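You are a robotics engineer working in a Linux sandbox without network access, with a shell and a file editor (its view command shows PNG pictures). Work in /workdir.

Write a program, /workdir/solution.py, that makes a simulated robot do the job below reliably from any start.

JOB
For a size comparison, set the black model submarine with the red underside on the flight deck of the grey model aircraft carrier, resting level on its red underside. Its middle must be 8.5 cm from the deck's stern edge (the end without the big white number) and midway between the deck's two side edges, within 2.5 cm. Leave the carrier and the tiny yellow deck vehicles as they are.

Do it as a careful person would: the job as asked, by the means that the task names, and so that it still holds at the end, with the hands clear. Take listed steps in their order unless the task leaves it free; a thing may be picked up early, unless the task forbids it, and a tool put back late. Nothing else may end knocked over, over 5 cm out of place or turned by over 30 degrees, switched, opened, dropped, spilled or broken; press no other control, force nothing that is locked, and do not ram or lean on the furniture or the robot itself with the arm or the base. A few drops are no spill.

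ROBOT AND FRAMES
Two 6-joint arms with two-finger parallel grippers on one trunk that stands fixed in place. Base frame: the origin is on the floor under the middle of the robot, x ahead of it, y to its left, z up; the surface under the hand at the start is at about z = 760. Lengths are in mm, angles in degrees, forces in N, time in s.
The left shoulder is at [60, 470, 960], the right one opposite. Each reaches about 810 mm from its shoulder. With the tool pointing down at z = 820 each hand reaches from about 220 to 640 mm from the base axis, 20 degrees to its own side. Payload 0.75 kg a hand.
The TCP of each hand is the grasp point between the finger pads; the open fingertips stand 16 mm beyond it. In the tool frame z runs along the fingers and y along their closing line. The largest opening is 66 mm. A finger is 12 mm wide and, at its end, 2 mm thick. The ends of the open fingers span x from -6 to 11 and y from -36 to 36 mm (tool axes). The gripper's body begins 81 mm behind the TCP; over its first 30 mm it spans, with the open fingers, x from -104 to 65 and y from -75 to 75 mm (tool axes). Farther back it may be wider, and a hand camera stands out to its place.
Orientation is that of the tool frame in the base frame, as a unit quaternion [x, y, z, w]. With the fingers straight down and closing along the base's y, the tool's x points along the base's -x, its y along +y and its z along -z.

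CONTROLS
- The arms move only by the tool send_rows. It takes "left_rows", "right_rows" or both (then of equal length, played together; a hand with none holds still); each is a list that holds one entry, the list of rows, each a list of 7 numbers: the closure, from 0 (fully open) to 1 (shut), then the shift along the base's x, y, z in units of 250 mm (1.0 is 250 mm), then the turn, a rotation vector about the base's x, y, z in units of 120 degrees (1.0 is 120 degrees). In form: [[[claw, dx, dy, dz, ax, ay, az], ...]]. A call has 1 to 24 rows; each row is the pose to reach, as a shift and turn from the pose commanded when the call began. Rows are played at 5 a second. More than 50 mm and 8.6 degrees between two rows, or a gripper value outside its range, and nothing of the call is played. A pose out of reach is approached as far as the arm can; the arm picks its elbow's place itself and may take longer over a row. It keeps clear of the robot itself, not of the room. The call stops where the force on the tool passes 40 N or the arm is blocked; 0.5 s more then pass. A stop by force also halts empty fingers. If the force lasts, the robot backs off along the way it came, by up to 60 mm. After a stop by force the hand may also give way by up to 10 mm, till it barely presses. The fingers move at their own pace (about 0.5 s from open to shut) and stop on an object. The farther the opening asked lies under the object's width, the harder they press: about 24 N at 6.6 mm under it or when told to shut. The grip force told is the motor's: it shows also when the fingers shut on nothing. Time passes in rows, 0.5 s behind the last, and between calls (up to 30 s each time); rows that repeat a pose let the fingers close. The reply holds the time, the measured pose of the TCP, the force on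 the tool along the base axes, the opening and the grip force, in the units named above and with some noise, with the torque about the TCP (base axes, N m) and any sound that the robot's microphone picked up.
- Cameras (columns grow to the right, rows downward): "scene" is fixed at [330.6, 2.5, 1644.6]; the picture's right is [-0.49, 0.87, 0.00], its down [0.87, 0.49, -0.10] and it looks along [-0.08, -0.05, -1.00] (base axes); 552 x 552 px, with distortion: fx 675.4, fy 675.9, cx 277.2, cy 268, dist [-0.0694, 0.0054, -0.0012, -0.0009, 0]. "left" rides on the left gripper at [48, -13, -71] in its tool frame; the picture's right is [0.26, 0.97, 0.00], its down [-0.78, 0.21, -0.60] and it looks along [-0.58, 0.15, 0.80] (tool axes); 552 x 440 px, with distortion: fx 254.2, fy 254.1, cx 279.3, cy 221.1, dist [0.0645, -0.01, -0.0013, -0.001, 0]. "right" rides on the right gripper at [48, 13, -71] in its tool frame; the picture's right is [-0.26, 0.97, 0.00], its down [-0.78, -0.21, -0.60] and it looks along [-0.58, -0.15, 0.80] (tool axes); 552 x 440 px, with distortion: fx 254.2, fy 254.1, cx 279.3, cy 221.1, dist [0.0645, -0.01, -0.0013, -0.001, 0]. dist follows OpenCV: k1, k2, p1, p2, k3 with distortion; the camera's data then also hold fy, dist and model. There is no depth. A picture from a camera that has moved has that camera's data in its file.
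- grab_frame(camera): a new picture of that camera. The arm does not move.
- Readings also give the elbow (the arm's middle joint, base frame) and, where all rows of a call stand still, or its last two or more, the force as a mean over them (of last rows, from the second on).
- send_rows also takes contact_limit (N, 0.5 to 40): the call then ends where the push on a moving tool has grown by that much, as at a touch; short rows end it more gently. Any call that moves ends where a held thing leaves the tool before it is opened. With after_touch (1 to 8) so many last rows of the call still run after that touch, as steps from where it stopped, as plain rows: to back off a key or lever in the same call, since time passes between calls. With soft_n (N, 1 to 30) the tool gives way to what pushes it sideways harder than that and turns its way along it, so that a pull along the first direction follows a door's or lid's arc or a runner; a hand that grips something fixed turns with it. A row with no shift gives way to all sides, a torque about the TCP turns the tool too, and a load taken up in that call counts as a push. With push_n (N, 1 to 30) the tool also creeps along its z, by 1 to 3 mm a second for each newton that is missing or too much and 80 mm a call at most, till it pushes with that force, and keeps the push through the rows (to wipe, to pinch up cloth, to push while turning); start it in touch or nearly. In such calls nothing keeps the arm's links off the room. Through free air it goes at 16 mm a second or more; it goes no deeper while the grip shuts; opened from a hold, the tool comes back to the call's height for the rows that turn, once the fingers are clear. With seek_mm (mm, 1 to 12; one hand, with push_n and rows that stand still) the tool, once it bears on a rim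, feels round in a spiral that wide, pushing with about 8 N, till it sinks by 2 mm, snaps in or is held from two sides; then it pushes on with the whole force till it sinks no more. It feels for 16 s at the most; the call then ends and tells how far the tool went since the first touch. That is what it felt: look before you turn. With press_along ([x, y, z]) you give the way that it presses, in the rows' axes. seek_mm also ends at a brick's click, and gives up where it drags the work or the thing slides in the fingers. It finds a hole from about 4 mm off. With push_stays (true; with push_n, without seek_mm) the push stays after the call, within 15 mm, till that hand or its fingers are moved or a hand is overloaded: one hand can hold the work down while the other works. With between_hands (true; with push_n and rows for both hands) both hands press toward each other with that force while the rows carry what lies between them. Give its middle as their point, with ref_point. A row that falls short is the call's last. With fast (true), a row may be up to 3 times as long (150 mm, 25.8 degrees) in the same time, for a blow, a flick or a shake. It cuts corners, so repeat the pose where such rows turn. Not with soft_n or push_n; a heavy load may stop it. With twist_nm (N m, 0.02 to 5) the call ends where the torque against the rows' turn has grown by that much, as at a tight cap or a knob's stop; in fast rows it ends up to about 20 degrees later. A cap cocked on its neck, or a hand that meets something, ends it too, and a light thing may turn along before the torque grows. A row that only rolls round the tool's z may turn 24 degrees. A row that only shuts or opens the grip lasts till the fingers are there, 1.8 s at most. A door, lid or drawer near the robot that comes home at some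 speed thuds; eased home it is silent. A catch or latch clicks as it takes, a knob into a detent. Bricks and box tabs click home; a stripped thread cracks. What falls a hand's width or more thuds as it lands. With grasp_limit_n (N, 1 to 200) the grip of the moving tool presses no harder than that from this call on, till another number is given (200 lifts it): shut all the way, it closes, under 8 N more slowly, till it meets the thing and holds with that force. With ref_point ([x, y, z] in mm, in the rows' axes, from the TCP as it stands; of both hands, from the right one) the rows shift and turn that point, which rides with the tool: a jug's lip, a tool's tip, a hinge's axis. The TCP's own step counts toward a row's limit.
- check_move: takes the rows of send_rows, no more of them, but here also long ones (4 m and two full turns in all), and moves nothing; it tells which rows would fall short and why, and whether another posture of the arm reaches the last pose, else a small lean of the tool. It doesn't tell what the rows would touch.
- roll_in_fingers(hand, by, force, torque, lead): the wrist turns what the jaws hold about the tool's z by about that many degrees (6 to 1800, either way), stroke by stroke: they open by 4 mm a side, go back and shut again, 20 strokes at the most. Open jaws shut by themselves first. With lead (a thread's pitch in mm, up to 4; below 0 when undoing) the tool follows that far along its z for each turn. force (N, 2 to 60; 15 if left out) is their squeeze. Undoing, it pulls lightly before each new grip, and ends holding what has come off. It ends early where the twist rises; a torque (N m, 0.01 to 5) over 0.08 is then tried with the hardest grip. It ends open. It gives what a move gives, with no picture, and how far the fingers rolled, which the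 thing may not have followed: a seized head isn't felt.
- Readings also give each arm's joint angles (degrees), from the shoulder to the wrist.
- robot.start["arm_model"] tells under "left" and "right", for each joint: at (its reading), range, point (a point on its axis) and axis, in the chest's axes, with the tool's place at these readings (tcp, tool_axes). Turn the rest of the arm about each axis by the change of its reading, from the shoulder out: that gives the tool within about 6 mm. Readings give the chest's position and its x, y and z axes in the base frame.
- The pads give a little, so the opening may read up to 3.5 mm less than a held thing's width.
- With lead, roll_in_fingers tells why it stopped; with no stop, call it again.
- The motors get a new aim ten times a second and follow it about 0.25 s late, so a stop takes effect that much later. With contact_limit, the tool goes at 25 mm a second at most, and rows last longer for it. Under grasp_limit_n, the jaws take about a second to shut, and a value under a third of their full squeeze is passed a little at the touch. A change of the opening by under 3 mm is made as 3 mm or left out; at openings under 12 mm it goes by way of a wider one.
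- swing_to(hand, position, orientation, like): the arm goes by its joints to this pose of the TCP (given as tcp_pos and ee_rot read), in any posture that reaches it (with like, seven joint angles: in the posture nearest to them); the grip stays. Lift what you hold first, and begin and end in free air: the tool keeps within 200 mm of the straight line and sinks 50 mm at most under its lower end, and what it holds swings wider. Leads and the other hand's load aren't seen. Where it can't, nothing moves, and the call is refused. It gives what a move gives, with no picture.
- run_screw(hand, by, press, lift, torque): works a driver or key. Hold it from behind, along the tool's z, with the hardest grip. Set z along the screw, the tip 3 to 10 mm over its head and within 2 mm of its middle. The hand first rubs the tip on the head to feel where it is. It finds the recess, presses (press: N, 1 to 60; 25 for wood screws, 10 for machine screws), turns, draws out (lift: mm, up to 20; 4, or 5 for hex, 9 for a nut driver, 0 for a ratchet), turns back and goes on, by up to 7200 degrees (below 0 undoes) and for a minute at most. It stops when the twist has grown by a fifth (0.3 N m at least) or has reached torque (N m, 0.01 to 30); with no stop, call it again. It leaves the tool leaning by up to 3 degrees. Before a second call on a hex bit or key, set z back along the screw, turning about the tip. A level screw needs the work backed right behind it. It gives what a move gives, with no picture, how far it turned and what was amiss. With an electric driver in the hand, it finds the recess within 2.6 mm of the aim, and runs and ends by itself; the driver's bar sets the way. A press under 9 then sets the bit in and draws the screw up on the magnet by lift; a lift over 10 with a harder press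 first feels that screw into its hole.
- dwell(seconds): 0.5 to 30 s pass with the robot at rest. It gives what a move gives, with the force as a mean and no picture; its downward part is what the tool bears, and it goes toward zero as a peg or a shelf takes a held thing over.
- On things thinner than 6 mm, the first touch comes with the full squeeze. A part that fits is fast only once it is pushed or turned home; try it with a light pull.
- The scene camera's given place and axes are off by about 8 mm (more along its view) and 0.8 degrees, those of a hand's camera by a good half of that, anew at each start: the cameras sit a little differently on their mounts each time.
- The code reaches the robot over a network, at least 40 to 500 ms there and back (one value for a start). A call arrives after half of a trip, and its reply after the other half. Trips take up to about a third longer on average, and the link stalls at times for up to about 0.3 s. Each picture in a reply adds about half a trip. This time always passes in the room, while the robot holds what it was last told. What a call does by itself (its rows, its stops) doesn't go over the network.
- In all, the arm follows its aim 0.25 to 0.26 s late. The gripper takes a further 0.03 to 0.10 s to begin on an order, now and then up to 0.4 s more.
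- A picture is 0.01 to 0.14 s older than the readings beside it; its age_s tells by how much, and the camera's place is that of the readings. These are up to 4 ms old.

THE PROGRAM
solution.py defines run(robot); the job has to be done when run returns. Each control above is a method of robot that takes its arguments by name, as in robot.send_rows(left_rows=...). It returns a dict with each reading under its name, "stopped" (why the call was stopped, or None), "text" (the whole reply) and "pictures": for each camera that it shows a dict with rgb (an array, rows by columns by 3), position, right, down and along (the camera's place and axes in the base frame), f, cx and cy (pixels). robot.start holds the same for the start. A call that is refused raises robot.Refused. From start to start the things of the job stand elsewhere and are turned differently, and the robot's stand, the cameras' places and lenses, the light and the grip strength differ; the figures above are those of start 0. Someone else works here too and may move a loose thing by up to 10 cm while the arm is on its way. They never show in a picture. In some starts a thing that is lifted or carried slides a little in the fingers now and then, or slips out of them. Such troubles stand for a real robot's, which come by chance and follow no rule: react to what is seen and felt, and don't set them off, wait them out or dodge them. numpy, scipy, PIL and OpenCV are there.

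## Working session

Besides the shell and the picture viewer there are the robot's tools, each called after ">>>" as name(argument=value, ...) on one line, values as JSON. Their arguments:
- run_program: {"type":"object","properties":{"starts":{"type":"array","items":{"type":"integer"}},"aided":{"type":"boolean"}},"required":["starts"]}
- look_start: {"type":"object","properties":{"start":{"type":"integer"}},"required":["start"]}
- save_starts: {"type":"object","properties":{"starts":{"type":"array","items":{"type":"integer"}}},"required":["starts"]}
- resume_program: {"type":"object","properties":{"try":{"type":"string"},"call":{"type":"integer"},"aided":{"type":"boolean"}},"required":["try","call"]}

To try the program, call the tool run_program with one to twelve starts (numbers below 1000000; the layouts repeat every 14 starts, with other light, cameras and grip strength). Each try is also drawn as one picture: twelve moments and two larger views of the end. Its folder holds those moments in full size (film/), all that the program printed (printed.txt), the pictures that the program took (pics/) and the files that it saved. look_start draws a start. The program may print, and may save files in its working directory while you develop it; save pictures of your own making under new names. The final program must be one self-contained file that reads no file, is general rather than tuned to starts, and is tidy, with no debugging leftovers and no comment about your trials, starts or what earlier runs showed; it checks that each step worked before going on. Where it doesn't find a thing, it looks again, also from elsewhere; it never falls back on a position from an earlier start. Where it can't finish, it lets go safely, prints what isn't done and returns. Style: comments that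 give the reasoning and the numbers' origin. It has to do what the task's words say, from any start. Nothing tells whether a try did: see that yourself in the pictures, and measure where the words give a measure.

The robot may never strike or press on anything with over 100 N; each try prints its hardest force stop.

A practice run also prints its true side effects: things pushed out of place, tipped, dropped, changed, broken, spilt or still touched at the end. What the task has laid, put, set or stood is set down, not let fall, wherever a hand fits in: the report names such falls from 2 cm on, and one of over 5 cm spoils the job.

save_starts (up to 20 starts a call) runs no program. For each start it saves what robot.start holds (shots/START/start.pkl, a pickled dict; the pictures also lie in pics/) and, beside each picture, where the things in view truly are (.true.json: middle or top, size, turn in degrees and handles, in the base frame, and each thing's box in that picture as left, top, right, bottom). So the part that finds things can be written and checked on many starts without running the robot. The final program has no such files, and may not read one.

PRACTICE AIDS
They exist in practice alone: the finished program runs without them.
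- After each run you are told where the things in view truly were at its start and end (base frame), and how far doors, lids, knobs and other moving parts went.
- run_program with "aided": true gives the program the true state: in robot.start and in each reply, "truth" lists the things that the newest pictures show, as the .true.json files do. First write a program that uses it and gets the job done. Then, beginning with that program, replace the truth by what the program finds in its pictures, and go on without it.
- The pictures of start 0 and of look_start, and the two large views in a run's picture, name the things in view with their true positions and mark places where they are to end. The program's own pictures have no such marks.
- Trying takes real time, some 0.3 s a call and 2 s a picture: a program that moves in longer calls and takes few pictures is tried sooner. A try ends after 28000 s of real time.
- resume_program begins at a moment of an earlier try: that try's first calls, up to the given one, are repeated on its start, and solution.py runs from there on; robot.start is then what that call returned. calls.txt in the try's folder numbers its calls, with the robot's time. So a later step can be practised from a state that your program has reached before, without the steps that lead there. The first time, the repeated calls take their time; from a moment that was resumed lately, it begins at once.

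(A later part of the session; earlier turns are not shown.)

```bash
cd /workdir; cat dev/p2_arm.py; cat dev/p3_plan.py
```

```text
# ---------------------------------------------------------------------------------------------
# The arm
# ---------------------------------------------------------------------------------------------
FULL_OPENING = 66.0
JOINTS = [0, 1, 3, 4, 5, 6]     # the third of the seven readings belongs to no joint
# Friction, as command minus reading in degrees: a moving joint trails by PLAY, which at the
# shoulder makes 25 mm of height after a reversal; a joint at rest sticks up to STICTION.
PLAY = np.array([0.18, 1.1, 0.5, 0.1, 0.15, 0.1])
STICTION = np.array([0.2, 1.1, 0.55, 1.0, 0.6, 0.6])
# Likely errors of the joint readings (degrees): most of the stated 2 to 6 arise in the wrist.
OFFSET_SIGMA = np.array([1.0, 1.0, 1.0, 3.0, 3.0, 3.0])
WRIST = 200.0                   # from the TCP back to the wrist's centre
# From the shoulder to the wrist.  At 606 the elbow is straight; the nearer to that, the more the
# joints' friction reads as a force on the tool, until it trips the 40 N stop.
WRIST_REACH, EASY_REACH = 592.0, 565.0


class Trouble(Exception):
    """A step did not work out; the message says which."""


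class Hand:
    """One arm with its gripper and camera.  Poses are the true ones, as far as they are known."""

    def __init__(self, link, side):
        self.link, self.side = link, side
        start = link.robot.start
        model = start["arm_model"][side]
        chest = pose(start["chest position"])
        chest[:3, :3] = np.array(start["chest axes"]).T
        self.home = np.array(model["at"])[JOINTS]
        self.limits = np.array(model["range"])[JOINTS].T
        self.pivots = apply(chest, np.array(model["point"])[JOINTS])
        self.axes = unit(np.array(model["axis"])[JOINTS] @ chest[:3, :3].T)
        tool = pose(model["tcp"])
        tool[:3, :3] = Rotation.from_matrix(np.array(model["tool_axes"]).T).as_matrix()
        self.home_pose = chest @ tool
        self.shoulder = self.pivots[1]
        self.stated_mount = inv(self.read_pose) @ View(start["pictures"][side]).pose
        self.mount = self.stated_mount  # the camera's pose in the tool frame
        self.offsets = np.zeros(6)      # true joint angles minus their readings
        self.aim = self.joints          # the joints' command, as far as it can be followed
        self.closure = 0.0

    def reading(self, name):
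        return np.array(self.link.last[f"{self.side}_{name}"], float)

    @property
    def read_pose(self):
        T = pose(self.reading("tcp_pos"))
        T[:3, :3] = Rotation.from_quat(self.reading("ee_rot")).as_matrix()
        return T

    @property
    def joints(self):
        return self.reading("joint angles")[JOINTS]

    @property
    def opening(self):
        return float(self.reading("grip_width"))

    @property
    def holding(self):
        """Told to shut, yet open by about the hull's 18 mm."""
        return self.closure == 1 and 12 < self.opening < 26

    def frozen(self):
        """The tool's true pose at the present readings, as a function of the joints' offsets."""
        q = self.joints
        rest = inv(self.forward(q)[0]) @ self.read_pose
        return lambda offsets: self.forward(q + offsets)[0] @ rest

    @property
    def pose(self):
        return self.frozen()(self.offsets)

    def forward(self, q):
        """The tool's pose at joint angles q, and its Jacobian (mm and degrees per degree)."""
        turns = Rotation.from_rotvec(self.axes * (q - self.home)[:, None], degrees=True)
        T, axes, pivots = np.eye(4), [], []
        for turn, axis, pivot in zip(turns.as_matrix(), self.axes, self.pivots):
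            axes.append(T[:3, :3] @ axis)
            pivots.append(apply(T, pivot))
            joint = np.eye(4)
            joint[:3, :3], joint[:3, 3] = turn, pivot - turn @ pivot
            T = T @ joint
        T = T @ self.home_pose
        return T, np.c_[np.radians(np.cross(axes, T[:3, 3] - pivots)), axes].T

    def stretch(self, T):
        return norm(apply(T, (0, 0, -WRIST)) - self.shoulder)

    def inverse(self, target, q):
        """The joint angles near q at which the model's tool is at target, or None."""
        for _ in range(40):
            T, J = self.forward(q)
            miss = gap(T, target)
            if abs(miss).max() < 0.01:
                return q
            step = np.linalg.solve(J.T @ J + 1e-4 * np.eye(6), J.T @ miss)
            q = q + step * min(1.0, 20 / abs(step).max())
        return None

    def solve(self, target, margin=0.0):
        """Joint readings that put the tool truly at target, or None.

        The elbow is up and the wrist bent down, as at the start, so that no move between two
        solutions passes the straight wrist, where the forearm would have to spin.
        """
        if self.stretch(target) > WRIST_REACH + 7:
            return None
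        way = apply(target, (0, 0, -WRIST)) - self.shoulder
        home_way = apply(self.home_pose, (0, 0, -WRIST)) - self.shoulder
        bearing = np.degrees(np.arctan2(way[1], way[0]) - np.arctan2(home_way[1], home_way[0]))
        q = np.array([self.home[0] + bearing * self.axes[0, 2], 35.0, 70.0, 0.0, 60.0, 0.0])
        q[5] = -heading(inv(self.forward(q)[0]) @ target)
        if (q := self.inverse(target, q)) is None:
            return None
        if q[4] < 0:
            q += (0, 0, 0, 180, -2 * q[4], 180)
        q = (q - self.offsets + 180) % 360 - 180
        within = (q > self.limits[0] + margin).all() and (q < self.limits[1] - margin).all()
        return q if within and q[2] > 15 and q[4] > 3 * margin and abs(q[3]) < 110 else None

    def drawn_in(self, T, reach=EASY_REACH):
        """T, moved level towards the shoulder as far as it takes to come within that reach."""
        way = apply(T, (0, 0, -WRIST)) - self.shoulder
        out = norm(way[:2]) - np.sqrt(reach ** 2 - way[2] ** 2)
        return nudged(T, -max(out, 0) * unit(way * (1, 1, 0)))

    def play(self, path, aim, **options):
        """Lead the command along these poses of the model, which end at the joint angles aim.

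        Returns why the move was stopped, or None.
        """
        path, before, stopped = [self.forward(self.aim)[0], *path], self.joints, None
        while len(path) > 1 and not stopped:
            steps = [gap(path[0], T) for T in path[1:21]]
            rows = [[self.closure, *(step[:3] / 250), *(step[3:] / 120)] for step in steps]
            self.link.last = self.link.robot.send_rows(
                **{f"{self.side}_rows": [np.array(rows).tolist()]}, **options)
            path, stopped = path[20:], self.link.last["stopped"]
        moved = self.joints - before
        lead = np.where(abs(moved) > 1, PLAY * np.sign(moved),
                        np.clip(aim - self.joints, -STICTION, STICTION))
        self.aim = self.joints + (0 if stopped else lead)   # a stop puts it where the tool is
        return stopped

    def command(self, aim):
        """Set the command to these joint angles close by."""
        return self.play([self.forward(aim)[0]] * 3, aim)

    def move(self, target, speed=120.0, by_joints=False, **options):
        """One go at target (speed in mm/s), in a straight line or with the joints turning evenly.

        The command leads by the play that each joint has to cross, so that small moves and
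        reversals arrive too.  Returns why the move was stopped, or None.
        """
        q0, q1 = self.joints, self.solve(target)
        if q1 is None:
            raise Trouble(f"the {self.side} hand cannot reach {target[:3, 3].round()}")
        q1 = q1 + self.solve_bias()
        way = np.sign(q1 - q0) * (abs(q1 - q0) > 0.08)
        # Four fifths only: falling short is made good by the next go, overshooting is not.
        lead, now = PLAY * way * np.where(abs(q1 - q0) > 1, 1.0, 0.8), (self.aim - q0).clip(-PLAY, PLAY)
        lead = np.where((lead - now) * way > 0, lead, now)
        # The first row takes up the play, so that the joints then set off together.
        first, last = q0 + 0.8 * lead + 0.2 * now, q1 + lead
        begin, end = self.forward(first)[0], self.forward(last)[0]
        whole = gap(begin, end)
        # Rows last 0.2 s and may differ by 50 mm and 8.6 degrees.
        count = int(np.ceil(max(norm(whole[:3]) / (0.2 * speed), norm(whole[3:]) / 6, 1)))
        if by_joints:
            count = max(count, int(np.ceil(abs(q1 - q0).max() / 3)))
            path = [self.forward(q)[0] for q in np.linspace(first, last, count + 1)]
        else:
            path = [between(begin, end, k / count) for k in range(count + 1)]
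        return self.play(path + [end, end], last, **options)    # two more rows to settle

    def solve_bias(self):
        """The readings' rounding and the model's error here, so that moves are purely relative."""
        T, J = self.forward(self.joints)
        return np.linalg.solve(J.T @ J + 0.01 * np.eye(6), J.T @ gap(self.read_pose, T))

    def go(self, target, tolerance=6.0, **options):
        """Move through free air until the TCP is within tolerance (mm) of target."""
        stops, holding = 0, self.holding
        for _ in range(4):
            stopped = self.move(target, **options)
            self.link.note('   go', self.side, target[:3, 3].round(), 'miss', gap(self.pose, target).round(1), stopped, self.reading('contact_force'), self.joints, self.opening)  #DBG
            if holding and not self.holding:
                raise Trouble("the submarine slipped out of the fingers")
            if stopped:
                # On a stretched arm friction alone can read 40 N, so one more slow go is fair.
                stops, options["speed"] = stops + 1, 30
                if stops > 1:
                    raise Trouble(f"the {self.side} hand was stopped: {stopped}")
            elif norm(gap(self.pose, target)[:3]) < tolerance:
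                return
        if norm(gap(self.pose, target)[:3]) > tolerance + 10:
            raise Trouble(f"the {self.side} hand does not get to {target[:3, 3].round()}")

    def lower(self, distance, up):
        """Go on down by that much, in ever smaller steps: the joints stick and slip by 1 mm."""
        bottom, sent = self.pose[2, 3] - distance, 0.0
        # Something in the way is pressed by no more than 8 mm of command, some 6 N.
        while (left := self.pose[2, 3] - bottom) > 0.5 and sent < distance + 8:
            step = max(0.65 * left, 1.0)
            sent += step
            target = nudged(self.forward(self.aim)[0], -step * up / up[2])
            aim = self.inverse(target, self.aim)
            if aim is None or self.command(aim):
                break
        self.link.note('   lower', distance, 'left', self.pose[2, 3] - bottom, 'sent', sent, 'lead', self.aim - self.joints)  #DBG
        # While the command leads, the arm creeps on after it at up to 0.3 mm/s.
        self.command(self.joints)
        self.link.note('   relaxed', self.pose[2, 3] - bottom)  #DBG

    def centre_on(self, point):
        """Swing the middle between the fingers onto that point, by the wrist alone.

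        It sticks and then jumps by 1 or 2 mm, so this goes on till it happens to land well.
        Moving fingers shake it loose; they do so at each go, lest it jump as they shut.
        """
        wrist, closure = pose((0, 0, -WRIST)), self.closure
        for go in range(10):
            miss = apply(inv(self.pose), point)[1]
            self.link.note('   miss', miss)  #DBG
            if go and abs(miss) < 0.25 + 0.05 * go:
                break
            self.closure = closure + (4 / FULL_OPENING if go % 2 == 0 else 0)
            # From the command, not the readings, or the other joints would creep on at each go.
            swing = pose(roll=-np.degrees(miss * (0.5 if go else 0.9) / WRIST))
            target = self.forward(self.aim)[0] @ wrist @ swing @ inv(wrist)
            self.command(self.inverse(target, self.aim))

    def set_opening(self, width, seconds=0.8, **options):
        """Open or shut the fingers evenly over that time."""
        begin = 1 - self.opening / FULL_OPENING
        self.closure = float(np.clip(1 - width / FULL_OPENING, 0, 1))
        closures = np.linspace(begin, self.closure, max(round(seconds / 0.2), 1) + 1)[1:]
        rows = [[float(np.clip(c, 0, 1)), 0, 0, 0, 0, 0, 0] for c in [*closures, self.closure]]
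        self.link.last = self.link.robot.send_rows(**{f"{self.side}_rows": [rows]}, **options)
        self.link.note('   opening', width, self.opening, self.reading('gripper_force'), self.link.last['stopped'])  #DBG

    def calibrate(self, sightings, rough):
        """Fit the joints' offsets so that all sightings show one level deck; returns its pose.

        A sighting is (frozen pose of the tool, the deck's pose in the camera's frame).  rough is
        the deck's pose by the scene camera, whose stated error is 8 mm and 0.8 degrees.
        """
        def decks(offsets):
            return [tool(offsets) @ self.mount @ seen for tool, seen in sightings]

        def residuals(x):
            deck = pose((*x[6:8], DECK_Z + x[8]), x[9])
            misses = [gap(np.eye(4), inv(deck) @ seen) / (1, 1, 1.5, 3, 1.5, 0.5)
                      for seen in decks(x[:6])]
            misses += [gap(rough, deck) / (10, 10, 5, 1, 1, 1), x[:6] / OFFSET_SIGMA]
            return np.concatenate(misses)

        first = decks(self.offsets)[0]
        x = least_squares(residuals, np.r_[self.offsets, first[:2, 3], 0, heading(first)],
                          loss="soft_l1", f_scale=2.0).x
        self.offsets = x[:6]
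        self.link.note('offsets', x[:6], 'z', x[8], 'rough', gap(rough, decks(x[:6])[-1]), *[gap(np.eye(4), inv(pose((*x[6:8], DECK_Z + x[8]), x[9])) @ d) for d in decks(x[:6])])  #DBG
        return level(min(zip(sightings, decks(self.offsets)), key=lambda s: norm(s[0][1][:3, 3]))[1])

    def look(self):
        """A picture, with the camera placed by what is known of the arm and the mount."""
        self.link.last = self.link.robot.dwell(seconds=0.5)     # the arm creeps on after a move
        view = self.link.picture(self.side)
        view.pose = self.pose @ self.mount
        self.link.log[-1].update(pose=view.pose, tool=self.pose, offsets=self.offsets, job={k: getattr(self.link.job, k, None) for k in ('deck', 'sub', 'held')})  #DBG
        return view


class Link:
    """The robot and its newest readings."""

    def __init__(self, robot):
        self.robot, self.last = robot, robot.start
        self.calls = [('start', {}, {k: v for k, v in robot.start.items() if k not in ('pictures', 'text', 'truth')})]  #DBG
        class Spy:  #DBG
            def __getattr__(_, name):  #DBG
                f = getattr(robot, name)  #DBG
                if name not in ('send_rows', 'dwell'): return f  #DBG
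                def call(**kw):  #DBG
                    r = f(**kw); self.calls.append((name, kw, {k: v for k, v in r.items() if k not in ('pictures', 'text', 'truth')}, [h.aim for h in self.job.hands])); return r  #DBG
                return call  #DBG
        self.robot = Spy()  #DBG
        self.log = []; self.notes = open('notes.txt', 'w'); self.truth = robot.start.get('truth')  #DBG

    def picture(self, camera):
        reply = self.robot.grab_frame(camera=camera)  #DBG
        self.truth = reply.get('truth'); self.log.append(dict(tag=camera + ' %.0f' % self.last['t'], cam=camera, pic=reply['pictures'][camera], truth=self.truth, read={k: v for k, v in self.last.items() if k not in ('pictures', 'text', 'arm_model')}))  #DBG
        self.note('PIC', len(self.log) - 1, camera, [(o.get('centre', o.get('top')), o['yaw'], o.get('tilt')) for o in (self.truth or []) if o['name'] in ('model submarine', 'aft flight deck')])  #DBG
        return View(reply['pictures'][camera])  #DBG
        return View(self.robot.grab_frame(camera=camera)["pictures"][camera])

    def note(self, *a):  #DBG
        with np.printoptions(suppress=True, precision=1, floatmode='fixed', linewidth=200): print('%5.1f' % self.last['t'], *[round(float(x), 2) if isinstance(x, (float, np.floating)) else x for x in a], file=self.notes, flush=True)  #DBG


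# ---------------------------------------------------------------------------------------------
# Choosing a grasp
# ---------------------------------------------------------------------------------------------
# What the gripper has to keep off, as boxes in the deck frame.
OBSTACLES = np.array([
    ((-114, -119, -90), (522, 93, BOARD_Z - DECK_Z)),       # display board, plus 1.5 mm
    ((-88, -58, -90), (35, 55, 0)),                         # hull and deck: aft,
    ((35, -86, -90), (330, 90, 0)),                         # amidships,
    ((330, -62, -90), (478, 25, 0)),                        # bow
    ((-8, -58, 0), (8, -43, 12)),                           # gun mount on the starboard edge
    ((305, -82, 0), (330, -62, 45)),                        # radar mast
    ((160, -10, 0), (275, 25, 22)),                         # the yellow vehicles
    ISLAND], float)
TRAVEL_Z = DECK_Z + 125.0       # the tips pass the island's masts by 20 mm and more
# The tip's lowest corner; felt on the table, it reaches 1.8 mm farther than it looks.
TIP = TIP_BACK + (0, 0, 1.8)
RELEASE = 30.0                  # the opening that leaves 6 mm to either side of the hull
SUB_SKIN = np.array([(x, y, z) for x in range(-75, 76, 25) for y in (-12, 12) for z in (-9, 9)])


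def gripper_points(opening):
    """Points on the gripper's skin (tool frame), from side views of it."""
    def block(near, far, rows):
        # Each end is (x0, x1, y0, y1, z); both sides of the tool are filled.
        layers = np.linspace(near, far, rows)
        return [(x, side * y, z) for x0, x1, y0, y1, z in layers for side in (1, -1)
                for x in np.linspace(x0, x1, 3) for y in np.linspace(y0, y1, 3)]

    w = opening / 2
    return np.array(block((-2, 8, w, w + 2, TIP[2]), (-28, 24, w, w + 28, -56), 19)     # fingers
                    + block((-33, 18, 0, 77, -80), (-33, 18, 0, 77, -108), 3)           # rail
                    + block((35, 63, 0, 24, -70), (35, 63, 0, 24, -95), 2)              # camera
                    + block((-104, -62, 0, 23, -95), (-118, -62, 0, 23, -135), 3)       # bracket
                    + block((-38, 38, 0, 38, -125), (-38, 38, 0, 38, -235), 4))         # wrist


def distances(points, deck):
    """From each point to the carrier or the table; below zero inside."""
    points = apply(inv(deck), points)[:, None]
    outside = np.maximum(OBSTACLES[:, 0] - points, points - OBSTACLES[:, 1])
    distance = (norm(np.maximum(outside, 0), axis=-1) + np.minimum(outside.max(-1), 0)).min(1)
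    return np.minimum(distance, points[:, 0, 2] + DECK_Z - TABLE_Z)


def clearance(tool, opening, deck):
    """The gripper's least gap, after allowing 3 degrees of error about the tips."""
    local = gripper_points(opening)
    return (distances(apply(tool, local), deck) - 0.05 * (TIP[2] - local[:, 2])).min()


def tip_gap(sub):
    """How far the tips stay above what a hull that lies there rests on.

    The carrier stands loose and is light: a fingertip that touches the deck as it opens drags the
    stern along.  So there the tips stay clear by three times the error of the height.
    """
    return 3.5 if sub[2, 3] > DECK_Z - 20 else 1.0


def grip_depth(lean, opening, sub):
    """How far the tips (2 mm thick) may pass the axis of a hull that lies there."""
    room = HULL_RADIUS - tip_gap(sub)
    return (room - (opening / 2 + 2) * np.sin(np.radians(abs(lean)))) / np.cos(np.radians(lean))


class Stance:
    """The fingers close across the hull; the hand slants along it by pitch and across by lean.

    The camera looks 36 degrees off the fingers, so with a pitch near that it looks straight down
    on hull and deck.  Slanting also brings the wrist up to 130 mm nearer to the shoulder, without
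    which a far carrier is out of reach.  `turn` says which end of the hull the camera is over
    and `along` where the hull is taken: astern of the sail, which begins 27 mm before the middle.
    The tips pass the hull's axis by `depth`.
    """

    def __init__(self, hand, turn, pitch, along, lean, opening, depth):
        self.hand, self.turn, self.lean, self.opening = hand, turn, lean, opening
        self.depth, self.up = depth, pose(roll=lean)[:3, 2]
        slant = pose(roll=lean) @ pose(yaw=turn, pitch=pitch) @ pose(roll=180)
        self.tool = nudged(slant, (along, 0, 0) - (depth + apply(slant, TIP) @ self.up) * self.up)
        self.text = f"{hand.side} turn {turn} pitch {pitch} along {along} lean {lean} open {opening} depth {depth:.1f}"  #DBG

    def over(self, sub, height):
        """The tool's pose that much above its last, coming down in the plane of its fingers."""
        tool, up = level(sub) @ self.tool, level(sub)[:3, :3] @ self.up
        # The lowest 25 mm are straight; above them the arm need not stretch any farther.
        reach = max(self.hand.stretch(nudged(tool, 25 * up)), self.hand.stretch(tool), EASY_REACH)
        return self.hand.drawn_in(nudged(tool, up * height / up[2]), reach)

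    def height(self, sub):
        return self.hand.pose[2, 3] - self.over(sub, 0)[2, 3]

    def descend(self, sub):
        self.hand.lower(self.height(sub), level(sub)[:3, :3] @ self.up)

    def rate(self, sub, deck):
        """(cost, joints) with the hull there; None if the way down is obstructed or too far."""
        stretch, top = self.hand.stretch(level(sub) @ self.tool), TRAVEL_Z - sub[2, 3]
        if stretch > WRIST_REACH:
            return None
        room = np.inf
        for height in np.arange(0, top, 20):
            room = min(room, clearance(self.over(sub, height + 3), self.opening, deck))
            if room < 0:
                return None
        joints = self.hand.solve(self.over(sub, 0), margin=3.0)
        if joints is None or self.hand.solve(self.over(sub, top), margin=3.0) is None:
            return None
        # A nearly straight elbow or wrist is twitchy.
        return 0.7 * max(stretch - EASY_REACH, 0) + max(25 - joints[4], 0), joints


def plan_move(hands, sub, goals, deck):
    """The cheapest (stance at the submarine, stance at the goal, goal), or None.

    goals are (extra cost, pose).  A cost of 1 is about as bad as a degree of lean at the goal.
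    The two leans may differ, as the round hull can be rolled by their difference when taken.
    """
    places = [sub] + [goal for _, goal in goals]

    @lru_cache(None)
    def rate(place, posture, lean, opening):
        return Stance(*posture, lean, opening, 3.0).rate(places[place], deck)

    choices, leans = [], range(-20, 21, 5)
    for place, lean, end_lean, opening in product(range(1, len(places)), leans, leans, (40, 34, 28)):
        depth = grip_depth(lean, opening, sub)
        # A depth of 3 is three times its error; the hull's fins let it roll by 25 degrees.
        if depth > 3 and abs(end_lean) <= 15 and abs(lean - end_lean) <= 15:
            # Where the lower tip wants a shallower grip than is safe, the hull drops a little.
            depth = min(depth, max(grip_depth(end_lean, RELEASE, places[place]) + 1, 4.0), 6.5)
            cost = (goals[place - 1][0] + abs(end_lean) + 0.3 * abs(lean) + 6.5 - depth
                    + 0.2 * abs(lean - end_lean - roll_of(sub)) + 0.3 * (40 - opening))
            choices += [(cost + 0.3 * abs(posture[2] - 30) + 0.2 * abs(posture[3] - 4),
                         place, posture, lean, end_lean, opening, depth)
                        for posture in product(hands, (0, 180), (0, 10, 20, 25, 30, 35, 40, 45),
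                                               (16, 4, -8, -20))]
    best, least = None, np.inf
    for cost, place, posture, lean, end_lean, opening, depth in sorted(choices, key=lambda c: c[0]):
        if cost >= least:
            break
        last = rate(place, posture, end_lean, RELEASE)
        first = last and rate(0, posture, lean, opening)
        if first:
            # A long turn of a joint swings the load about.
            cost += first[0] + last[0] + 0.1 * max(abs(last[1] - first[1]).max() - 60, 0)
            if cost < least:
                best, least = (Stance(*posture, lean, opening, depth),
                               Stance(*posture, end_lean, RELEASE, depth), places[place]), cost
    return best


def is_free(hand, route, held, deck):
    """Whether gripper and submarine can follow these poses in straight lines."""
    joints = hand.solve(route[0])
    for begin, end in zip(route, route[1:]):
        way = gap(begin, end)
        for share in np.linspace(0, 1, int(max(norm(way[:3]) / 12, norm(way[3:]) / 5)) + 2):
            tool = between(begin, end, share)
            joints, before = hand.solve(tool), joints
            if (joints is None or before is None or abs(joints - before).max() > 25
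                    or clearance(tool, 2 * HULL_RADIUS, deck) < 0
                    or distances(apply(tool @ held, SUB_SKIN), deck).min() < 5):
                return False
    return True


def plan_route(pick, place, sub, goal, held, deck):
    """The lowest free route from just above sub to just above goal; None if there is none.

    A hull that slips should not fall far, nor off the table, nor among the deck's vehicles.  So
    it goes low along the table to abeam of the goal, and only there rises and crosses the board.
    """
    def abeam(y, z):
        # Here the hull still lies along the ship, so that its ends keep off the board.
        along = pose((aim[0, 3], y, aim[2, 3] + z), 180 * round(heading(aim) / 180))
        return place.hand.drawn_in(level(deck @ along) @ place.tool, WRIST_REACH)

    start, y, aim = pick.over(sub, 20), (inv(deck) @ sub)[1, 3], inv(deck) @ goal
    climb = sub[2, 3] - goal[2, 3]
    routes = [[]] if abs(climb) < 10 else []
    for lift in (30, 60, 90):
        if climb < -10:
            routes += [[abeam(side, climb + 20), abeam(side, lift), place.over(goal, lift)]
                       for side in (-155, -170)]
        top = max(climb, 0) + lift
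        routes.append([pick.over(sub, top - climb), abeam(y, top), place.over(goal, top)])
    for route in routes:
        route = [start, *route, place.over(goal, 30)]
        if is_free(pick.hand, route, held, deck):
            return route
    return None
```

```bash
cd /workdir; cat dev/p4_task.py
```

```text
# ---------------------------------------------------------------------------------------------
# The job
# ---------------------------------------------------------------------------------------------
PARKING = [(300, 560, 1080), (130, 620, 1130)]      # for the left hand; the right one mirrors it
TABLE_AREA = Raster(120, 760, -620, 620, 2.0)
DECK_AREA = Raster(-170, 400, -160, 140, 2.0)
NEAR_AREA = Raster(-210, 210, -160, 160, 1.5)       # round a submarine moved by up to 100 mm
SURFACES = [(0.0, DECK_OUTLINE), (BOARD_Z - DECK_Z, [(-112, -117), (520, -117), (520, 91), (-112, 91)])]
KEEL = np.array([(-30, 0, 0), (50, 0, 0)])          # the hull is full width between these
SAIL = np.array([(x, y, z) for x in (26, 47) for y in (-4, 4) for z in (0, 28)])
UP = np.array([0, 0, 1.0])
ROLL_PER_MM = 6.0       # a finger that pushes the hull rolls it: 6.4 degrees, less its slip
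# Under 8 N the fingers close slowly and do not kick the hull.  It is thin plastic, which the full
# squeeze of some 30 N can crush, and it weighs well under 1 N.
TOUCH_FORCE, GRIP_FORCE = 5, 16
# The job allows 25 mm and asks for "level"; these leave room for the errors of measuring.
NEAR_ENOUGH, LEVEL_ENOUGH = 16.0, 4.0


class Job:
    def __init__(self, robot):
        self.link = Link(robot)
        self.hands = [Hand(self.link, side) for side in ("left", "right")]
        self.deck = self.sub = None     # poses, as last seen
        self.scene_deck = None          # the deck's pose by the scene camera
        self.surveyed = None            # the hand and turn that deck and sub were measured with
        self.held = None                # the submarine's pose in the tool frame
        self.taken = None               # the stance and the place that it was lifted from
        self.landings = 0               # how often it was set down on the deck
        self.note = self.link.note; self.link.job = self  #DBG

    @property
    def goal(self):
        return self.deck @ pose((0, 0, HULL_RADIUS))

    def rise(self, hand):
        """Up to travelling height, in the plane of the fingers, which may flank the hull."""
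        across = hand.pose[:3, 1]
        up = unit(UP - across * across[2])
        if (climb := TRAVEL_Z - hand.pose[2, 3]) > 10:
            reach = max(hand.stretch(hand.pose), EASY_REACH)
            hand.go(hand.drawn_in(nudged(hand.pose, up * climb / up[2]), reach), tolerance=15)

    def hover(self, stance, spot, **options):
        """Over spot at travelling height."""
        self.rise(stance.hand)
        target = stance.hand.drawn_in(stance.over(spot, TRAVEL_Z - spot[2, 3]), WRIST_REACH)
        stance.hand.go(target, by_joints=True, **options)

    def park(self, hand, spot=PARKING[0]):
        self.rise(hand)
        place = np.multiply(spot, (1, np.sign(hand.shoulder[1]), 1))
        if norm(hand.pose[:3, 3] - place) > 30:
            hand.go(pose(place, yaw=180, roll=180), tolerance=25, speed=200, by_joints=True)

    # ------------------------------------------ looking --------------------------------------
    def overview(self):
        """Rough places from the scene camera, with the arms out of its way."""
        self.deck = self.scene_deck = self.sub = self.surveyed = None
        best = 0.12                     # bare wood and deck score less
        for spot in PARKING:
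            for hand in sorted(self.hands, key=lambda hand: hand.pose[2, 3]):
                self.park(hand, spot)
            view = self.link.picture("scene")
            if (deck := find_deck(view)) is None:
                continue
            self.deck = self.scene_deck = deck
            for frame, area in ((pose((0, 0, TABLE_Z + HULL_RADIUS)), TABLE_AREA),
                                (self.goal, DECK_AREA)):
                score, sub = search_sub(view, frame, area, range(0, 360, 4))
                sub = self.on_surface(sub, view.eye)
                self.note('scene deck', deck[:3, 3], heading(deck), 'sub', score, sub[:3, 3], heading(sub))  #DBG
                if score > best:
                    best, self.sub = score, sub
            if best > 0.3:
                return
        for hand in self.hands:
            if self.deck is None:
                hand.go(hand.home_pose, speed=200, by_joints=True)
                self.deck = find_deck(hand.look(), 4.0)
                self.park(hand)
        if self.deck is None:
            raise Trouble("the carrier is not seen")

    def on_surface(self, sub, eye):
        """sub, moved along the line of sight onto the first surface that is under it."""
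        way = sub[:3, 3] - eye
        for z, corners in [*SURFACES, (TABLE_Z - DECK_Z, None)]:
            place = eye + way * (self.goal[2, 3] + z - eye[2]) / way[2]
            if corners is None or cv2.pointPolygonTest(
                    np.float32(corners), apply(inv(self.deck), place)[:2].tolist(), False) > 0:
                return pose(place, heading(sub))

    def facing(self, stance, height):
        """A pose that high over the deck, within easy reach, with the camera turned to its paint."""
        hand = stance.hand
        # The paint to be seen lies aft, or amidships for an arm that is far from the stern.
        along = 30 if hand.stretch(self.goal @ stance.tool) < WRIST_REACH + 80 else 180
        paint, tool = apply(self.deck, (along, 0, 0)), stance.over(self.goal, height)
        for turning in (False, True, True, True):
            camera = tool @ hand.mount
            ray = camera[:3, :3] @ unit(np.array([0, -0.2, 1]))     # just above the fingertips
            way = paint - camera[:3, 3]
            if turning:
                tool = nudged(tool, 0, np.degrees(np.cross(ray, unit(way))))
            else:
                tool = nudged(tool, way - ray * way[2] / ray[2])
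            tool = hand.drawn_in(tool)
        return tool, AFT_DECK if along < 100 else WHOLE_DECK

    def survey(self, stance):
        """Find where the camera sits and how the hand truly stands, from looks at the deck.

        One picture of so narrow a deck leaves its tilt open by several degrees.  But the arm
        moves true to a millimetre, so how the deck shifts from picture to picture settles that.
        """
        hand, rough, top = stance.hand, self.deck, TRAVEL_Z - self.goal[2, 3]
        for other in self.hands:
            if other is not hand:
                self.park(other)
        self.rise(hand)
        hand.set_opening(40)
        hand.offsets, shifts, sightings = np.zeros(6), [], []
        for height in (top + 90, top + 10, 60, top + 50, top + 130):
            target, paint = self.facing(stance, height)
            if height < top:        # the closest look counts most, so take it as when setting down
                target, paint = stance.over(self.goal, height), AFT_DECK
                if not sightings or stance.rate(nudged(self.goal, 40 * UP), self.deck) is None:
                    continue
            elif len(sightings) > 2 and shifts or hand.solve(target) is None:
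                continue
            self.rise(hand)
            hand.go(target, by_joints=height >= top, tolerance=12)
            view = hand.look()
            view.pose = hand.stated_mount
            if (shift := camera_shift(view, hand.opening)) is not None:
                shifts.append(shift)
                hand.mount = nudged(hand.stated_mount, np.median(shifts, 0))
            view.pose = hand.pose @ hand.mount
            seen = deck_in_hand_view(view, self.deck, *((40, 2.0) if sightings else (130, 5.0)), paint)
            self.note('survey', height, view.match, 'shift', shift, seen is not None and gap(self.deck, seen))  #DBG
            if seen is not None:
                sightings.append((hand.frozen(), inv(view.pose) @ seen))
                self.deck = hand.calibrate(sightings, rough)
        if len(sightings) < 2 or not shifts:
            raise Trouble(f"the {hand.side} camera does not see both deck and fingertips")
        self.deck, self.surveyed = hand.calibrate(sightings, rough), (hand, stance.turn)
        # Beyond all errors together, it is the carrier that has moved, and not the submarine.
        if self.sub is not None and norm(gap(rough, self.deck) * (1, 1, 0, 0, 0, 8)) < 45:
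            self.sub = self.deck @ inv(rough) @ self.sub

    def spot_sub(self, view, guess, z_sigma=4.0):
        """The submarine's pose in a hand's picture, at the guess or round about; or None."""
        fits = [fit_sub(view, guess, (5, 5, z_sigma, 3, 0.4 * z_sigma))]
        for z in (TABLE_Z, DECK_Z):
            if fits[-1][2] and fits[-1][1] > 0.75:
                break
            frame = pose((*guess[:2, 3], self.goal[2, 3] + z - DECK_Z), heading(guess))
            rough = search_sub(view, frame, NEAR_AREA, range(0, 360, 4))[1]
            fits.append(fit_sub(view, self.on_surface(rough, view.eye), (5, 5, 5, 3, 2)))
        sub, quality, hatches = max(fits, key=lambda fit: fit[1] + 0.1 * fit[2])
        self.note('spot', quality, hatches, sub[:3, 3], np.array([heading(sub), pitch_of(sub), roll_of(sub)]), 'moved', gap(guess, sub)[:3])  #DBG
        return sub if hatches and quality > 0.6 else None

    def look_round(self):
        """Search along the carrier's near side with the hands' cameras."""
        side = np.sign(inv(self.deck)[1, 3])
        for hand in self.hands:
            stance = min((Stance(hand, turn, 30, 0, 0, 40, 0) for turn in (0, 180)),
                         key=lambda stance: hand.stretch(self.goal @ stance.tool))
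            if self.surveyed != (hand, stance.turn):
                self.survey(stance)
            for x in (-80, 60, 200, 340, 480):
                spot = self.goal @ pose((x, 120 * side, 0))
                if stance.rate(nudged(spot, 100 * UP), self.deck) is not None:
                    self.hover(stance, spot, tolerance=15)
                    if (sub := self.spot_sub(hand.look(), spot)) is not None:
                        return sub
        raise Trouble("the submarine is not seen")

    def carrier_moved(self):
        """Whether the scene camera sees the carrier elsewhere now; the deck's pose then follows."""
        if self.scene_deck is None:
            return False
        view = self.link.picture("scene")
        seen = find_deck(view, last=self.scene_deck)
        self.note('carrier', view.match, seen is not None and gap(self.scene_deck, seen))  #DBG
        if seen is None or norm(gap(self.scene_deck, seen) * (1, 1, 0, 0, 0, 3)) < 10:
            return False
        self.deck, self.scene_deck = self.deck @ inv(self.scene_deck) @ seen, seen
        return True

    # ------------------------------------------ taking ---------------------------------------
    def approach(self, pick):
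        """Come down over the hull in steps, looking at each; False if it is not as planned."""
        hand, planned = pick.hand, self.sub
        top = TRAVEL_Z - planned[2, 3]
        self.rise(hand)
        hand.set_opening(pick.opening)
        for height in [top] + [h for h in (110, 55, 25) if h < top - 30]:
            hand.go(pick.over(self.sub, height), speed=100, by_joints=height == top)
            sub = self.spot_sub(hand.look(), self.sub)
            if sub is None and height < top:
                self.rise(hand)
                sub = self.spot_sub(hand.look(), self.sub)
            self.sub = sub
            if sub is None or norm(gap(level(planned), level(sub)) * (1, 1, 1, 0, 0, 2)) > 9:
                return False
        return True

    def straddle(self, pick, roll):
        """Bring the open fingers down round the hull, placed so that they roll it to that angle.

        It rolls as far as the first finger pushes it, so half a millimetre off centre matters.
        The same effect rights a hull that lies on its bilge.
        """
        hand, room = pick.hand, pick.opening / 2 - HULL_RADIUS - 3
        for _ in range(4):
            sub = self.spot_sub(hand.look(), self.sub)
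            if sub is None or abs((inv(hand.pose) @ sub)[1, 3]) > hand.opening / 2 - 5:
                raise Trouble("the submarine is not between the fingers")
            self.sub = sub
            if pick.height(sub) < 0.3 * pick.depth:
                push = np.clip((roll_of(sub) - roll) / ROLL_PER_MM, -room, room)
                before = hand.pose  #DBG
                hand.centre_on(apply(level(sub), (0, push, 0)))
                self.note('push', push, 'height', pick.height(sub), 'drift', gap(level(sub) @ pick.tool, before)[:3] @ level(sub)[:3, :3], gap(before, hand.pose)[:3] @ level(sub)[:3, :3])  #DBG
                if pick.height(sub) < 0.4 * pick.depth:
                    return
            pick.descend(sub)
        raise Trouble("the fingers do not get down round the submarine")

    def grip(self, pick, place, goal):
        """Shut the fingers on the hull, again if need be, so that it can be set down level."""
        hand, roll = pick.hand, pick.lean - place.lean
        hand.move(pick.over(self.sub, 6), speed=25)
        pick.descend(self.sub)
        for attempt in range(5):
            self.straddle(pick, roll)
            before = hand.pose  #DBG
            hand.set_opening(0, 0.2, grasp_limit_n=TOUCH_FORCE)
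            hand.set_opening(0, 0.4, grasp_limit_n=GRIP_FORCE)
            if not hand.holding:
                raise Trouble("the fingers have not caught the submarine")
            self.held = inv(hand.pose) @ self.sub
            self.held[1, 3] = 0
            self.held = self.measure_held(hand, (4, 2, 3, 2, 3))
            self.note('GRIP wanted', roll, 'got', roll_of(hand.pose @ self.held), 'in tool', self.held[:3, 3], 'jump', (inv(before) @ hand.pose)[:3, 3])  #DBG
            # A gripped hull marks the fingers' middle more exactly than their edges did.
            correction = (0, -0.7 * self.held[1, 3], 0)
            hand.mount, self.held = nudged(hand.mount, correction), nudged(self.held, correction)
            self.sub = hand.pose @ self.held
            # A few degrees can be made good by leaning the hand when the hull is set down.
            left = roll_of(self.levelled(place, goal, 10) @ self.held)
            if (abs(roll_of(self.sub) - roll) < 7 + attempt and abs(left) < 2 + attempt
                    or attempt == 4):
                return
            hand.set_opening(pick.opening, 1.2)

    def measure_held(self, hand, sigma):
        """The hull's pose in the grip, from a new picture; as it was if the fit is no good."""
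        view, tool = hand.look(), hand.pose
        sub, quality, hatches = fit_sub(view, tool @ self.held, sigma)
        self.note('held', quality, hatches, hand.opening, sub[:3, 3], np.array([heading(sub), pitch_of(sub), roll_of(sub)]), 'moved', gap(tool @ self.held, sub))  #DBG
        return inv(tool) @ sub if hatches and quality > 0.55 else self.held

    def see_held(self, hand):
        """Check on the hull in the grip, where it may slide; the pads only keep it centred."""
        held = self.measure_held(hand, (6, 0.4, 4, 0.5, 9))
        # The changing background alone moves the fit by up to 1 mm and 2 degrees.
        if abs(gap(self.held, held) * (2, 2, 2, 1, 1, 1)).max() > 2:
            self.held = held

    # ------------------------------------------ putting --------------------------------------
    def carry(self, pick, place, goal):
        hand = pick.hand
        route = plan_route(pick, place, self.sub, goal, self.held, self.deck)
        self.note('route', route and np.array([(inv(self.deck) @ T)[:3, 3] for T in route]).round().tolist())  #DBG
        self.taken = (pick, level(self.sub))
        if route is None:       # a wide turn, say: that is safe only above the island
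            self.hover(place, goal, speed=80)
            route = [place.over(goal, 30)]
        for target in route:
            if norm(gap(hand.pose, target)[:3]) > 8:
                hand.go(target, speed=70, tolerance=8)
                self.see_held(hand)

    def levelled(self, place, goal, height):
        """The tool's pose that holds the hull level over the goal, or as nearly as is possible."""
        hand, planned = place.hand, place.over(goal, height)
        exact = nudged(goal, height * UP) @ inv(self.held)
        for share in (1.0, 0.7, 0.4):
            tool = hand.drawn_in(between(planned, exact, share), WRIST_REACH + 3)
            if (hand.solve(tool) is not None
                    and clearance(nudged(tool, (6 - height) * UP), RELEASE, self.deck) > 0):
                return tool
        return planned

    def set_down(self, place, goal):
        hand, surface = place.hand, goal[2, 3] - HULL_RADIUS
        for height in (28, 10):
            hand.go(self.levelled(place, goal, height), speed=35, tolerance=4)
            self.see_held(hand)
        # Stop just short of touching: pressed with as little as 1 N, the carrier is dragged.
        keel = apply(hand.pose @ self.held, KEEL)[:, 2].min() - HULL_RADIUS - surface
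        tips = apply(hand.pose, gripper_points(RELEASE))[:, 2].min() - surface
        self.note('keel', keel, 'tips', tips)  #DBG
        hand.lower(min(keel - 2, tips - tip_gap(goal)), UP)
        sub = hand.pose @ self.held
        self.sub = pose((*sub[:2, 3], goal[2, 3]), heading(sub), roll=roll_of(sub))
        if not hand.holding:
            raise Trouble("the submarine slipped out of the fingers")
        hand.set_opening(RELEASE, 1.6)
        self.note('released, tips', apply(hand.pose, gripper_points(RELEASE))[:, 2].min() - surface); hand.look()  #DBG
        self.held = self.taken = None
        across = hand.pose[:3, 1]
        out = nudged(hand.pose, 25 * unit(UP - across * across[2]))
        hand.go(hand.drawn_in(out, WRIST_REACH + 6), speed=30, tolerance=12)

    def inspect(self, place):
        """Measure the submarine and the deck under it in one picture from above."""
        hand = place.hand
        hand.set_opening(46)
        hand.go(place.over(self.sub, 65), speed=60, tolerance=10)
        view = hand.look()
        # Its height is held fast, or the shadow beside the hull would pass for part of it.
        self.sub = self.spot_sub(view, self.sub, 0.15)
        if self.sub is None:
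            raise Trouble("the submarine is not seen where it was set down")
        for part in (SUB_SKIN, SAIL):
            view.black_out(apply(self.sub, part))
        seen = deck_in_hand_view(view, self.deck, 20, 0.4)
        self.note('deck again', view.match, seen is not None and gap(self.deck, seen))  #DBG
        if seen is not None:
            self.deck = level(seen)
        elif self.carrier_moved():
            raise Trouble("the carrier has been moved")
        self.note('result', (inv(self.goal) @ self.sub)[:3, 3], roll_of(self.sub))  #DBG

    def amiss(self):
        """What is wrong with the way the submarine lies, or None."""
        distance, roll = norm(gap(self.goal, self.sub)[:3]), abs(roll_of(self.sub))
        # Each further go risks a knock, so a degree more of roll is let pass each time.
        if distance > NEAR_ENOUGH or roll > LEVEL_ENOUGH + max(self.landings - 1, 0):
            return f"the submarine lies {distance:.0f} mm off, rolled by {roll:.0f} degrees"

    def let_go(self, hand):
        """After trouble: a lifted hull goes back where it came from, or at least down."""
        if hand.holding and self.taken is not None:
            try:
                self.hover(*self.taken, speed=80)
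                self.set_down(*self.taken)
            except (Trouble, self.link.robot.Refused) as trouble:
                print(f"Trouble: {trouble}.")
                if hand.holding:
                    sub = hand.pose @ self.held
                    fall = sub[2, 3] - self.on_surface(sub, sub[:3, 3] + UP * 1000)[2, 3]
                    hand.lower(fall - 3, UP)
        if hand.closure == 1:
            if not hand.holding:
                self.rise(hand)
            hand.set_opening(RELEASE, 1.6)

    # ------------------------------------------ the whole ------------------------------------
    def plan(self):
        # Best along the deck and heading as the ship does, but the job leaves the heading free.
        # Askew by 20 degrees the hull is still all on the deck, and the wrist up to 30 mm nearer.
        goals = [(0.5 * abs(turn), self.goal @ pose(yaw=turn)) for turn in (0, 10, 20, -10)]
        goals.append((25, self.goal @ pose(yaw=180)))
        plan = plan_move(self.hands, self.sub, goals, self.deck)
        if plan is None:
            # Neither hand reaches both places: pass it on along the table beside the board.
            goals = [(0.1 * x + turn / 10, self.goal @ pose((x, -165, TABLE_Z - DECK_Z), turn))
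                     for x in (0, 40, 80, 120) for turn in (0, 180)]
            goals = [goal for goal in goals if norm(gap(self.sub, goal[1])[:3]) > 30]
            plan = plan_move(self.hands, self.sub, goals, self.deck)
        if plan is None:
            raise Trouble("no hand can take the submarine where it lies")
        self.note('PLAN', plan[0].text, '->', plan[1].lean, (inv(self.deck) @ self.sub)[:3, 3], heading(inv(self.deck) @ plan[2]))  #DBG
        return plan

    def attempt(self):
        """Take the submarine, unless it lies well already, and set it down; then measure."""
        if self.sub is None:
            self.overview()
        for _ in range(8):
            if self.sub is None:
                self.sub = self.look_round()
            pick, place, goal = self.plan()
            if self.surveyed != (pick.hand, pick.turn):
                self.survey(pick)
            elif self.approach(pick):
                break
        else:
            raise Trouble("the submarine does not stay in one place")
        if not self.amiss():
            return self.inspect(pick)
        self.grip(pick, place, goal)
        if self.carrier_moved():
            raise Trouble("the carrier has been moved")
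        self.carry(pick, place, goal)
        in_deck = inv(self.deck) @ goal
        if self.carrier_moved():
            goal = self.deck @ in_deck
            if place.rate(goal, self.deck) is None:
                raise Trouble("the carrier has been moved out of reach")
            self.hover(place, goal, speed=80)
        self.set_down(place, goal)
        self.landings += goal[2, 3] > DECK_Z - 20
        self.inspect(place)


def run(robot):
    job, amiss = Job(robot), None
    for _ in range(7):
        try:
            if job.sub is None:
                for hand in job.hands:
                    job.let_go(hand)
                job.held = job.taken = None
            job.attempt()
            if not (amiss := job.amiss()):
                break
        except (Trouble, robot.Refused) as trouble:
            amiss, job.sub = str(trouble), None
            job.note('TROUBLE', trouble); job.surveyed and job.surveyed[0].look()  #DBG
        print(f"Not yet done: {amiss}.")
    for hand in job.hands:
        try:
            job.let_go(hand)
            job.park(hand)
        except (Trouble, robot.Refused) as trouble:
            print(f"The {hand.side} hand is not parked: {trouble}.")
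    print(f"Not done: {amiss}." if amiss else "Done: the submarine rests on the aft flight deck.")
    job.link.picture("scene")  #DBG
    import pickle; pickle.dump(job.link.log, open('log.pkl', 'wb')); pickle.dump(job.link.calls, open('calls.pkl', 'wb'))  #DBG
```

```bash
cd /workdir; ls runs/019_start57; tail -25 runs/019_start57/notes.txt | cut -c1-220; grep -l "route None" runs/0*/notes.txt; grep -c "route" runs/01[5-9]*/notes.txt | head -50; cat dev/t4.py
```

```text
calls.txt
film
film.png
notes.txt
pics
printed.txt
solution.py
 75.7 PIC 5 left [([343.0, 159.0, 777.0], 135.0, 0), ([373.0, 351.0, 842.0], 135.0, None)]
 75.7 spot 0.99 3 [338.8 155.5 766.8] [-46.1   0.5   0.9] moved [0.0 0.5 0.7]
 78.8    go left [342.0 153.0 833.0] miss [ 1.3 -1.0 -0.9  0.2 -0.3 -0.3] None [ 1.5 -2.9  5.7] [48.6 30.5 91.1 -1.3 68.1  2.0] 40.0
 79.9 PIC 6 left [([343.0, 159.0, 777.0], 135.0, 0), ([373.0, 351.0, 842.0], 135.0, None)]
 79.9 spot 0.99 3 [338.8 156.2 767.4] [-45.9   0.2   0.7] moved [-0.0  0.6  0.6]
 83.2    go left [342.0 153.0 804.0] miss [0.1 0.8 0.4 0.1 0.0 0.3] None [ 2.0 -1.3  6.3] [48.7 34.0 91.7 -1.6 63.9  2.0] 40.0
 84.4 PIC 7 left [([343.0, 159.0, 777.0], 135.0, 0), ([373.0, 351.0, 842.0], 135.0, None)]
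 84.4 spot 0.95 3 [339.0 156.1 767.4] [-46.1   0.3   1.4] moved [ 0.2 -0.0  0.1]
 92.0    lower 6.79 left -0.87 sent 6.78 lead [-0.0  1.1  0.1 -0.1 -0.1  0.1]
 93.2    relaxed -0.87
 94.3 PIC 8 left [([343.0, 159.0, 777.0], 135.0, 0), ([373.0, 351.0, 842.0], 135.0, None)]
 94.3 spot 0.9 3 [338.8 156.2 767.6] [-46.1   0.4   1.0] moved [-0.2  0.1  0.1]
 94.3    miss 1.87
 96.8    miss 0.2
 96.8 push 0.17 height -0.75 drift [-1.7 -1.7 -1.0] [0.5 1.6 0.3]
 99.6    opening 0 17.7 7.1 None
100.8    opening 0 17.4 15.6 None
101.9 PIC 9 left [([343.0, 159.0, 777.0], 135.0, 0), ([373.0, 351.0, 842.0], 135.0, None)]
101.9 held 0.86 3 17.4 [339.3 156.1 767.9] [-46.4   0.5   0.6] moved [ 0.4 -0.0  0.4 -0.4  0.2 -0.3]
101.9 GRIP wanted 0 got 0.6 in tool [ 0.9  0.3 10.8] jump [-0.3 -0.1 -0.3]
101.9 PIC 10 scene [([343.0, 159.0, 777.0], 135.0, 0), ([373.0, 351.0, 842.0], 135.0, None)]
101.9 carrier (0.89, 50892) [-0.0  0.0  0.0  0.0  0.0 -0.0]
101.9 route None
107.4    go left [340.0 153.0 967.0] miss [-2.7  5.0  1.9 -0.1 -0.1  0.0] None [-0.6  0.7 -9.4] [49.2 22.4 77.7 -2.0 89.7  2.7] 17.4
111.3    go left [373.0 349.0 978.0] miss [ 1.8  0.2 -4.4  1.2 -0.4 -0.1] None [14.9 -7.8  2.0] [ 23.5   3.3 101.2  -4.9  84.4 -22.3] 17.4
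runs/014_start25/notes.txt
runs/015_start29/notes.txt
runs/018_start50/notes.txt
runs/019_start57/notes.txt
runs/015_start25/notes.txt:1
runs/015_start27/notes.txt:1
runs/015_start28/notes.txt:1
runs/015_start29/notes.txt:1
runs/015_start30/notes.txt:1
runs/015_start31/notes.txt:1
runs/015_start32/notes.txt:1
runs/015_start33/notes.txt:0
runs/015_start34/notes.txt:0
runs/015_start35/notes.txt:2
runs/015_start36/notes.txt:1
runs/015_start37/notes.txt:1
runs/016_start25/notes.txt:1
runs/016_start30/notes.txt:2
runs/016_start32/notes.txt:1
runs/016_start33/notes.txt:1
runs/016_start34/notes.txt:1
runs/016_start35/notes.txt:1
runs/016_start36/notes.txt:1
runs/016_start41/notes.txt:1
runs/017_start33/notes.txt:1
runs/017_start36/notes.txt:1
runs/017_start41/notes.txt:1
runs/018_start42/notes.txt:1
runs/018_start43/notes.txt:1
runs/018_start44/notes.txt:2
runs/018_start45/notes.txt:1
runs/018_start46/notes.txt:1
runs/018_start47/notes.txt:1
runs/018_start48/notes.txt:1
runs/018_start49/notes.txt:1
runs/018_start50/notes.txt:1
runs/018_start51/notes.txt:1
runs/018_start52/notes.txt:1
runs/018_start55/notes.txt:1
runs/019_start56/notes.txt:2
runs/019_start57/notes.txt:1
runs/019_start59/notes.txt:2
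runs/019_start60/notes.txt:2
runs/019_start63/notes.txt:3
runs/019_start65/notes.txt:3
runs/019_start66/notes.txt:2
runs/019_start68/notes.txt:2
import sys,time,pickle;sys.path.insert(0,'/workdir/dev')
from sol import *
from cam import truth
import os;os.chdir('/tmp')
class R:pass
for s in range(14):
  for ro in map(int,sys.argv[1:]):
    r=R();r.start=pickle.load(open(f'/workdir/shots/{s}/start.pkl','rb'));T=truth(s);link=Link(r);hands=[Hand(link,h) for h in('left','right')]
    deck=pose(T['aft flight deck']['top'],T['aft flight deck']['yaw']+180);sub=pose(np.array(T['model submarine']['centre'])-(0,0,8),T['model submarine']['yaw']+180,roll=ro)
    t=time.time();goal=deck@pose((0,0,9));p=plan_move(hands,sub,[(0.5*abs(t_),goal@pose(yaw=t_)) for t_ in (0,10,20,-10)]+[(25,goal@pose(yaw=180))],deck);t=time.time()-t
    rt=plan_route(*p[:2],sub,p[2],inv(p[0].over(sub,0))@sub,deck)
    print(s,ro,(inv(deck)@sub)[:2,3].round(),p and (p[0].text,round(p[0].hand.stretch(p[0].over(sub,0))),round(p[0].hand.stretch(p[1].over(p[2],0))),p[1].lean,round(heading(inv(deck)@p[2])),p[0].hand.solve(p[0].over(sub,0)).round()[[2,4]],p[0].hand.solve(p[1].over(p[2],0)).round()[[2,4]]),round(t,1),rt and (inv(deck)@rt[1])[:3,3].round())
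```

```bash
cd /workdir; awk '$1>125 && $1<182' runs/019_start63/notes.txt | cut -c1-230
```

```text
126.0    relaxed 2.53
127.1 PIC 11 left [([361.0, -172.0, 777.0], 91.0, 22), ([512.0, 35.0, 842.0], 90.0, None)]
127.1 spot 1.0 3 [ 372.9 -169.1  767.2] [-89.7  -0.6  23.0] moved [-0.4  0.4  0.5]
135.7    lower 2.22 left 0.34 sent 10.68 lead [-0.2  1.0 -0.0 -0.1 -0.4 -0.1]
136.8    relaxed 0.87
137.9 PIC 12 left [([361.0, -172.0, 777.0], 91.0, 22), ([512.0, 35.0, 842.0], 90.0, None)]
137.9 spot 0.97 3 [ 372.8 -169.4  767.1] [-89.7  -0.5  22.6] moved [-0.1 -0.3 -0.1]
137.9    miss -0.21
140.5    miss 0.64
141.7    miss 0.75
142.9    miss 0.74
145.4    miss -0.14
145.4 push 1.27 height 1.4 drift [2.1 0.9 0.9] [ 0.3 -0.0  0.5]
155.0    lower 1.4 left 0.63 sent 10.05 lead [-0.1  0.9  0.2  0.4 -0.6 -0.6]
156.1    relaxed 1.54
157.2 PIC 13 left [([361.0, -172.0, 777.0], 91.0, 22), ([512.0, 35.0, 842.0], 90.0, None)]
157.2 spot 0.96 3 [ 373.2 -169.4  767.2] [-89.6  -0.5  22.6] moved [0.4 0.0 0.1]
165.7    lower 1.85 left -0.33 sent 10.74 lead [-0.1  1.0 -0.3 -0.1 -0.4  0.0]
167.1    relaxed 0.87
168.1 PIC 14 left [([361.0, -172.0, 777.0], 91.0, 22), ([512.0, 35.0, 842.0], 90.0, None)]
168.1 spot 0.95 3 [ 373.0 -169.1  767.3] [-89.6  -0.5  22.0] moved [-0.2  0.3  0.1]
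177.3    lower 1.01 left 0.12 sent 8.79 lead [-0.1  0.8 -0.0 -0.2 -0.3  0.1]
178.6    relaxed 0.72
178.6 TROUBLE the fingers do not get down round the submarine
179.6 PIC 15 left [([361.0, -172.0, 777.0], 91.0, 22), ([512.0, 35.0, 842.0], 90.0, None)]
```

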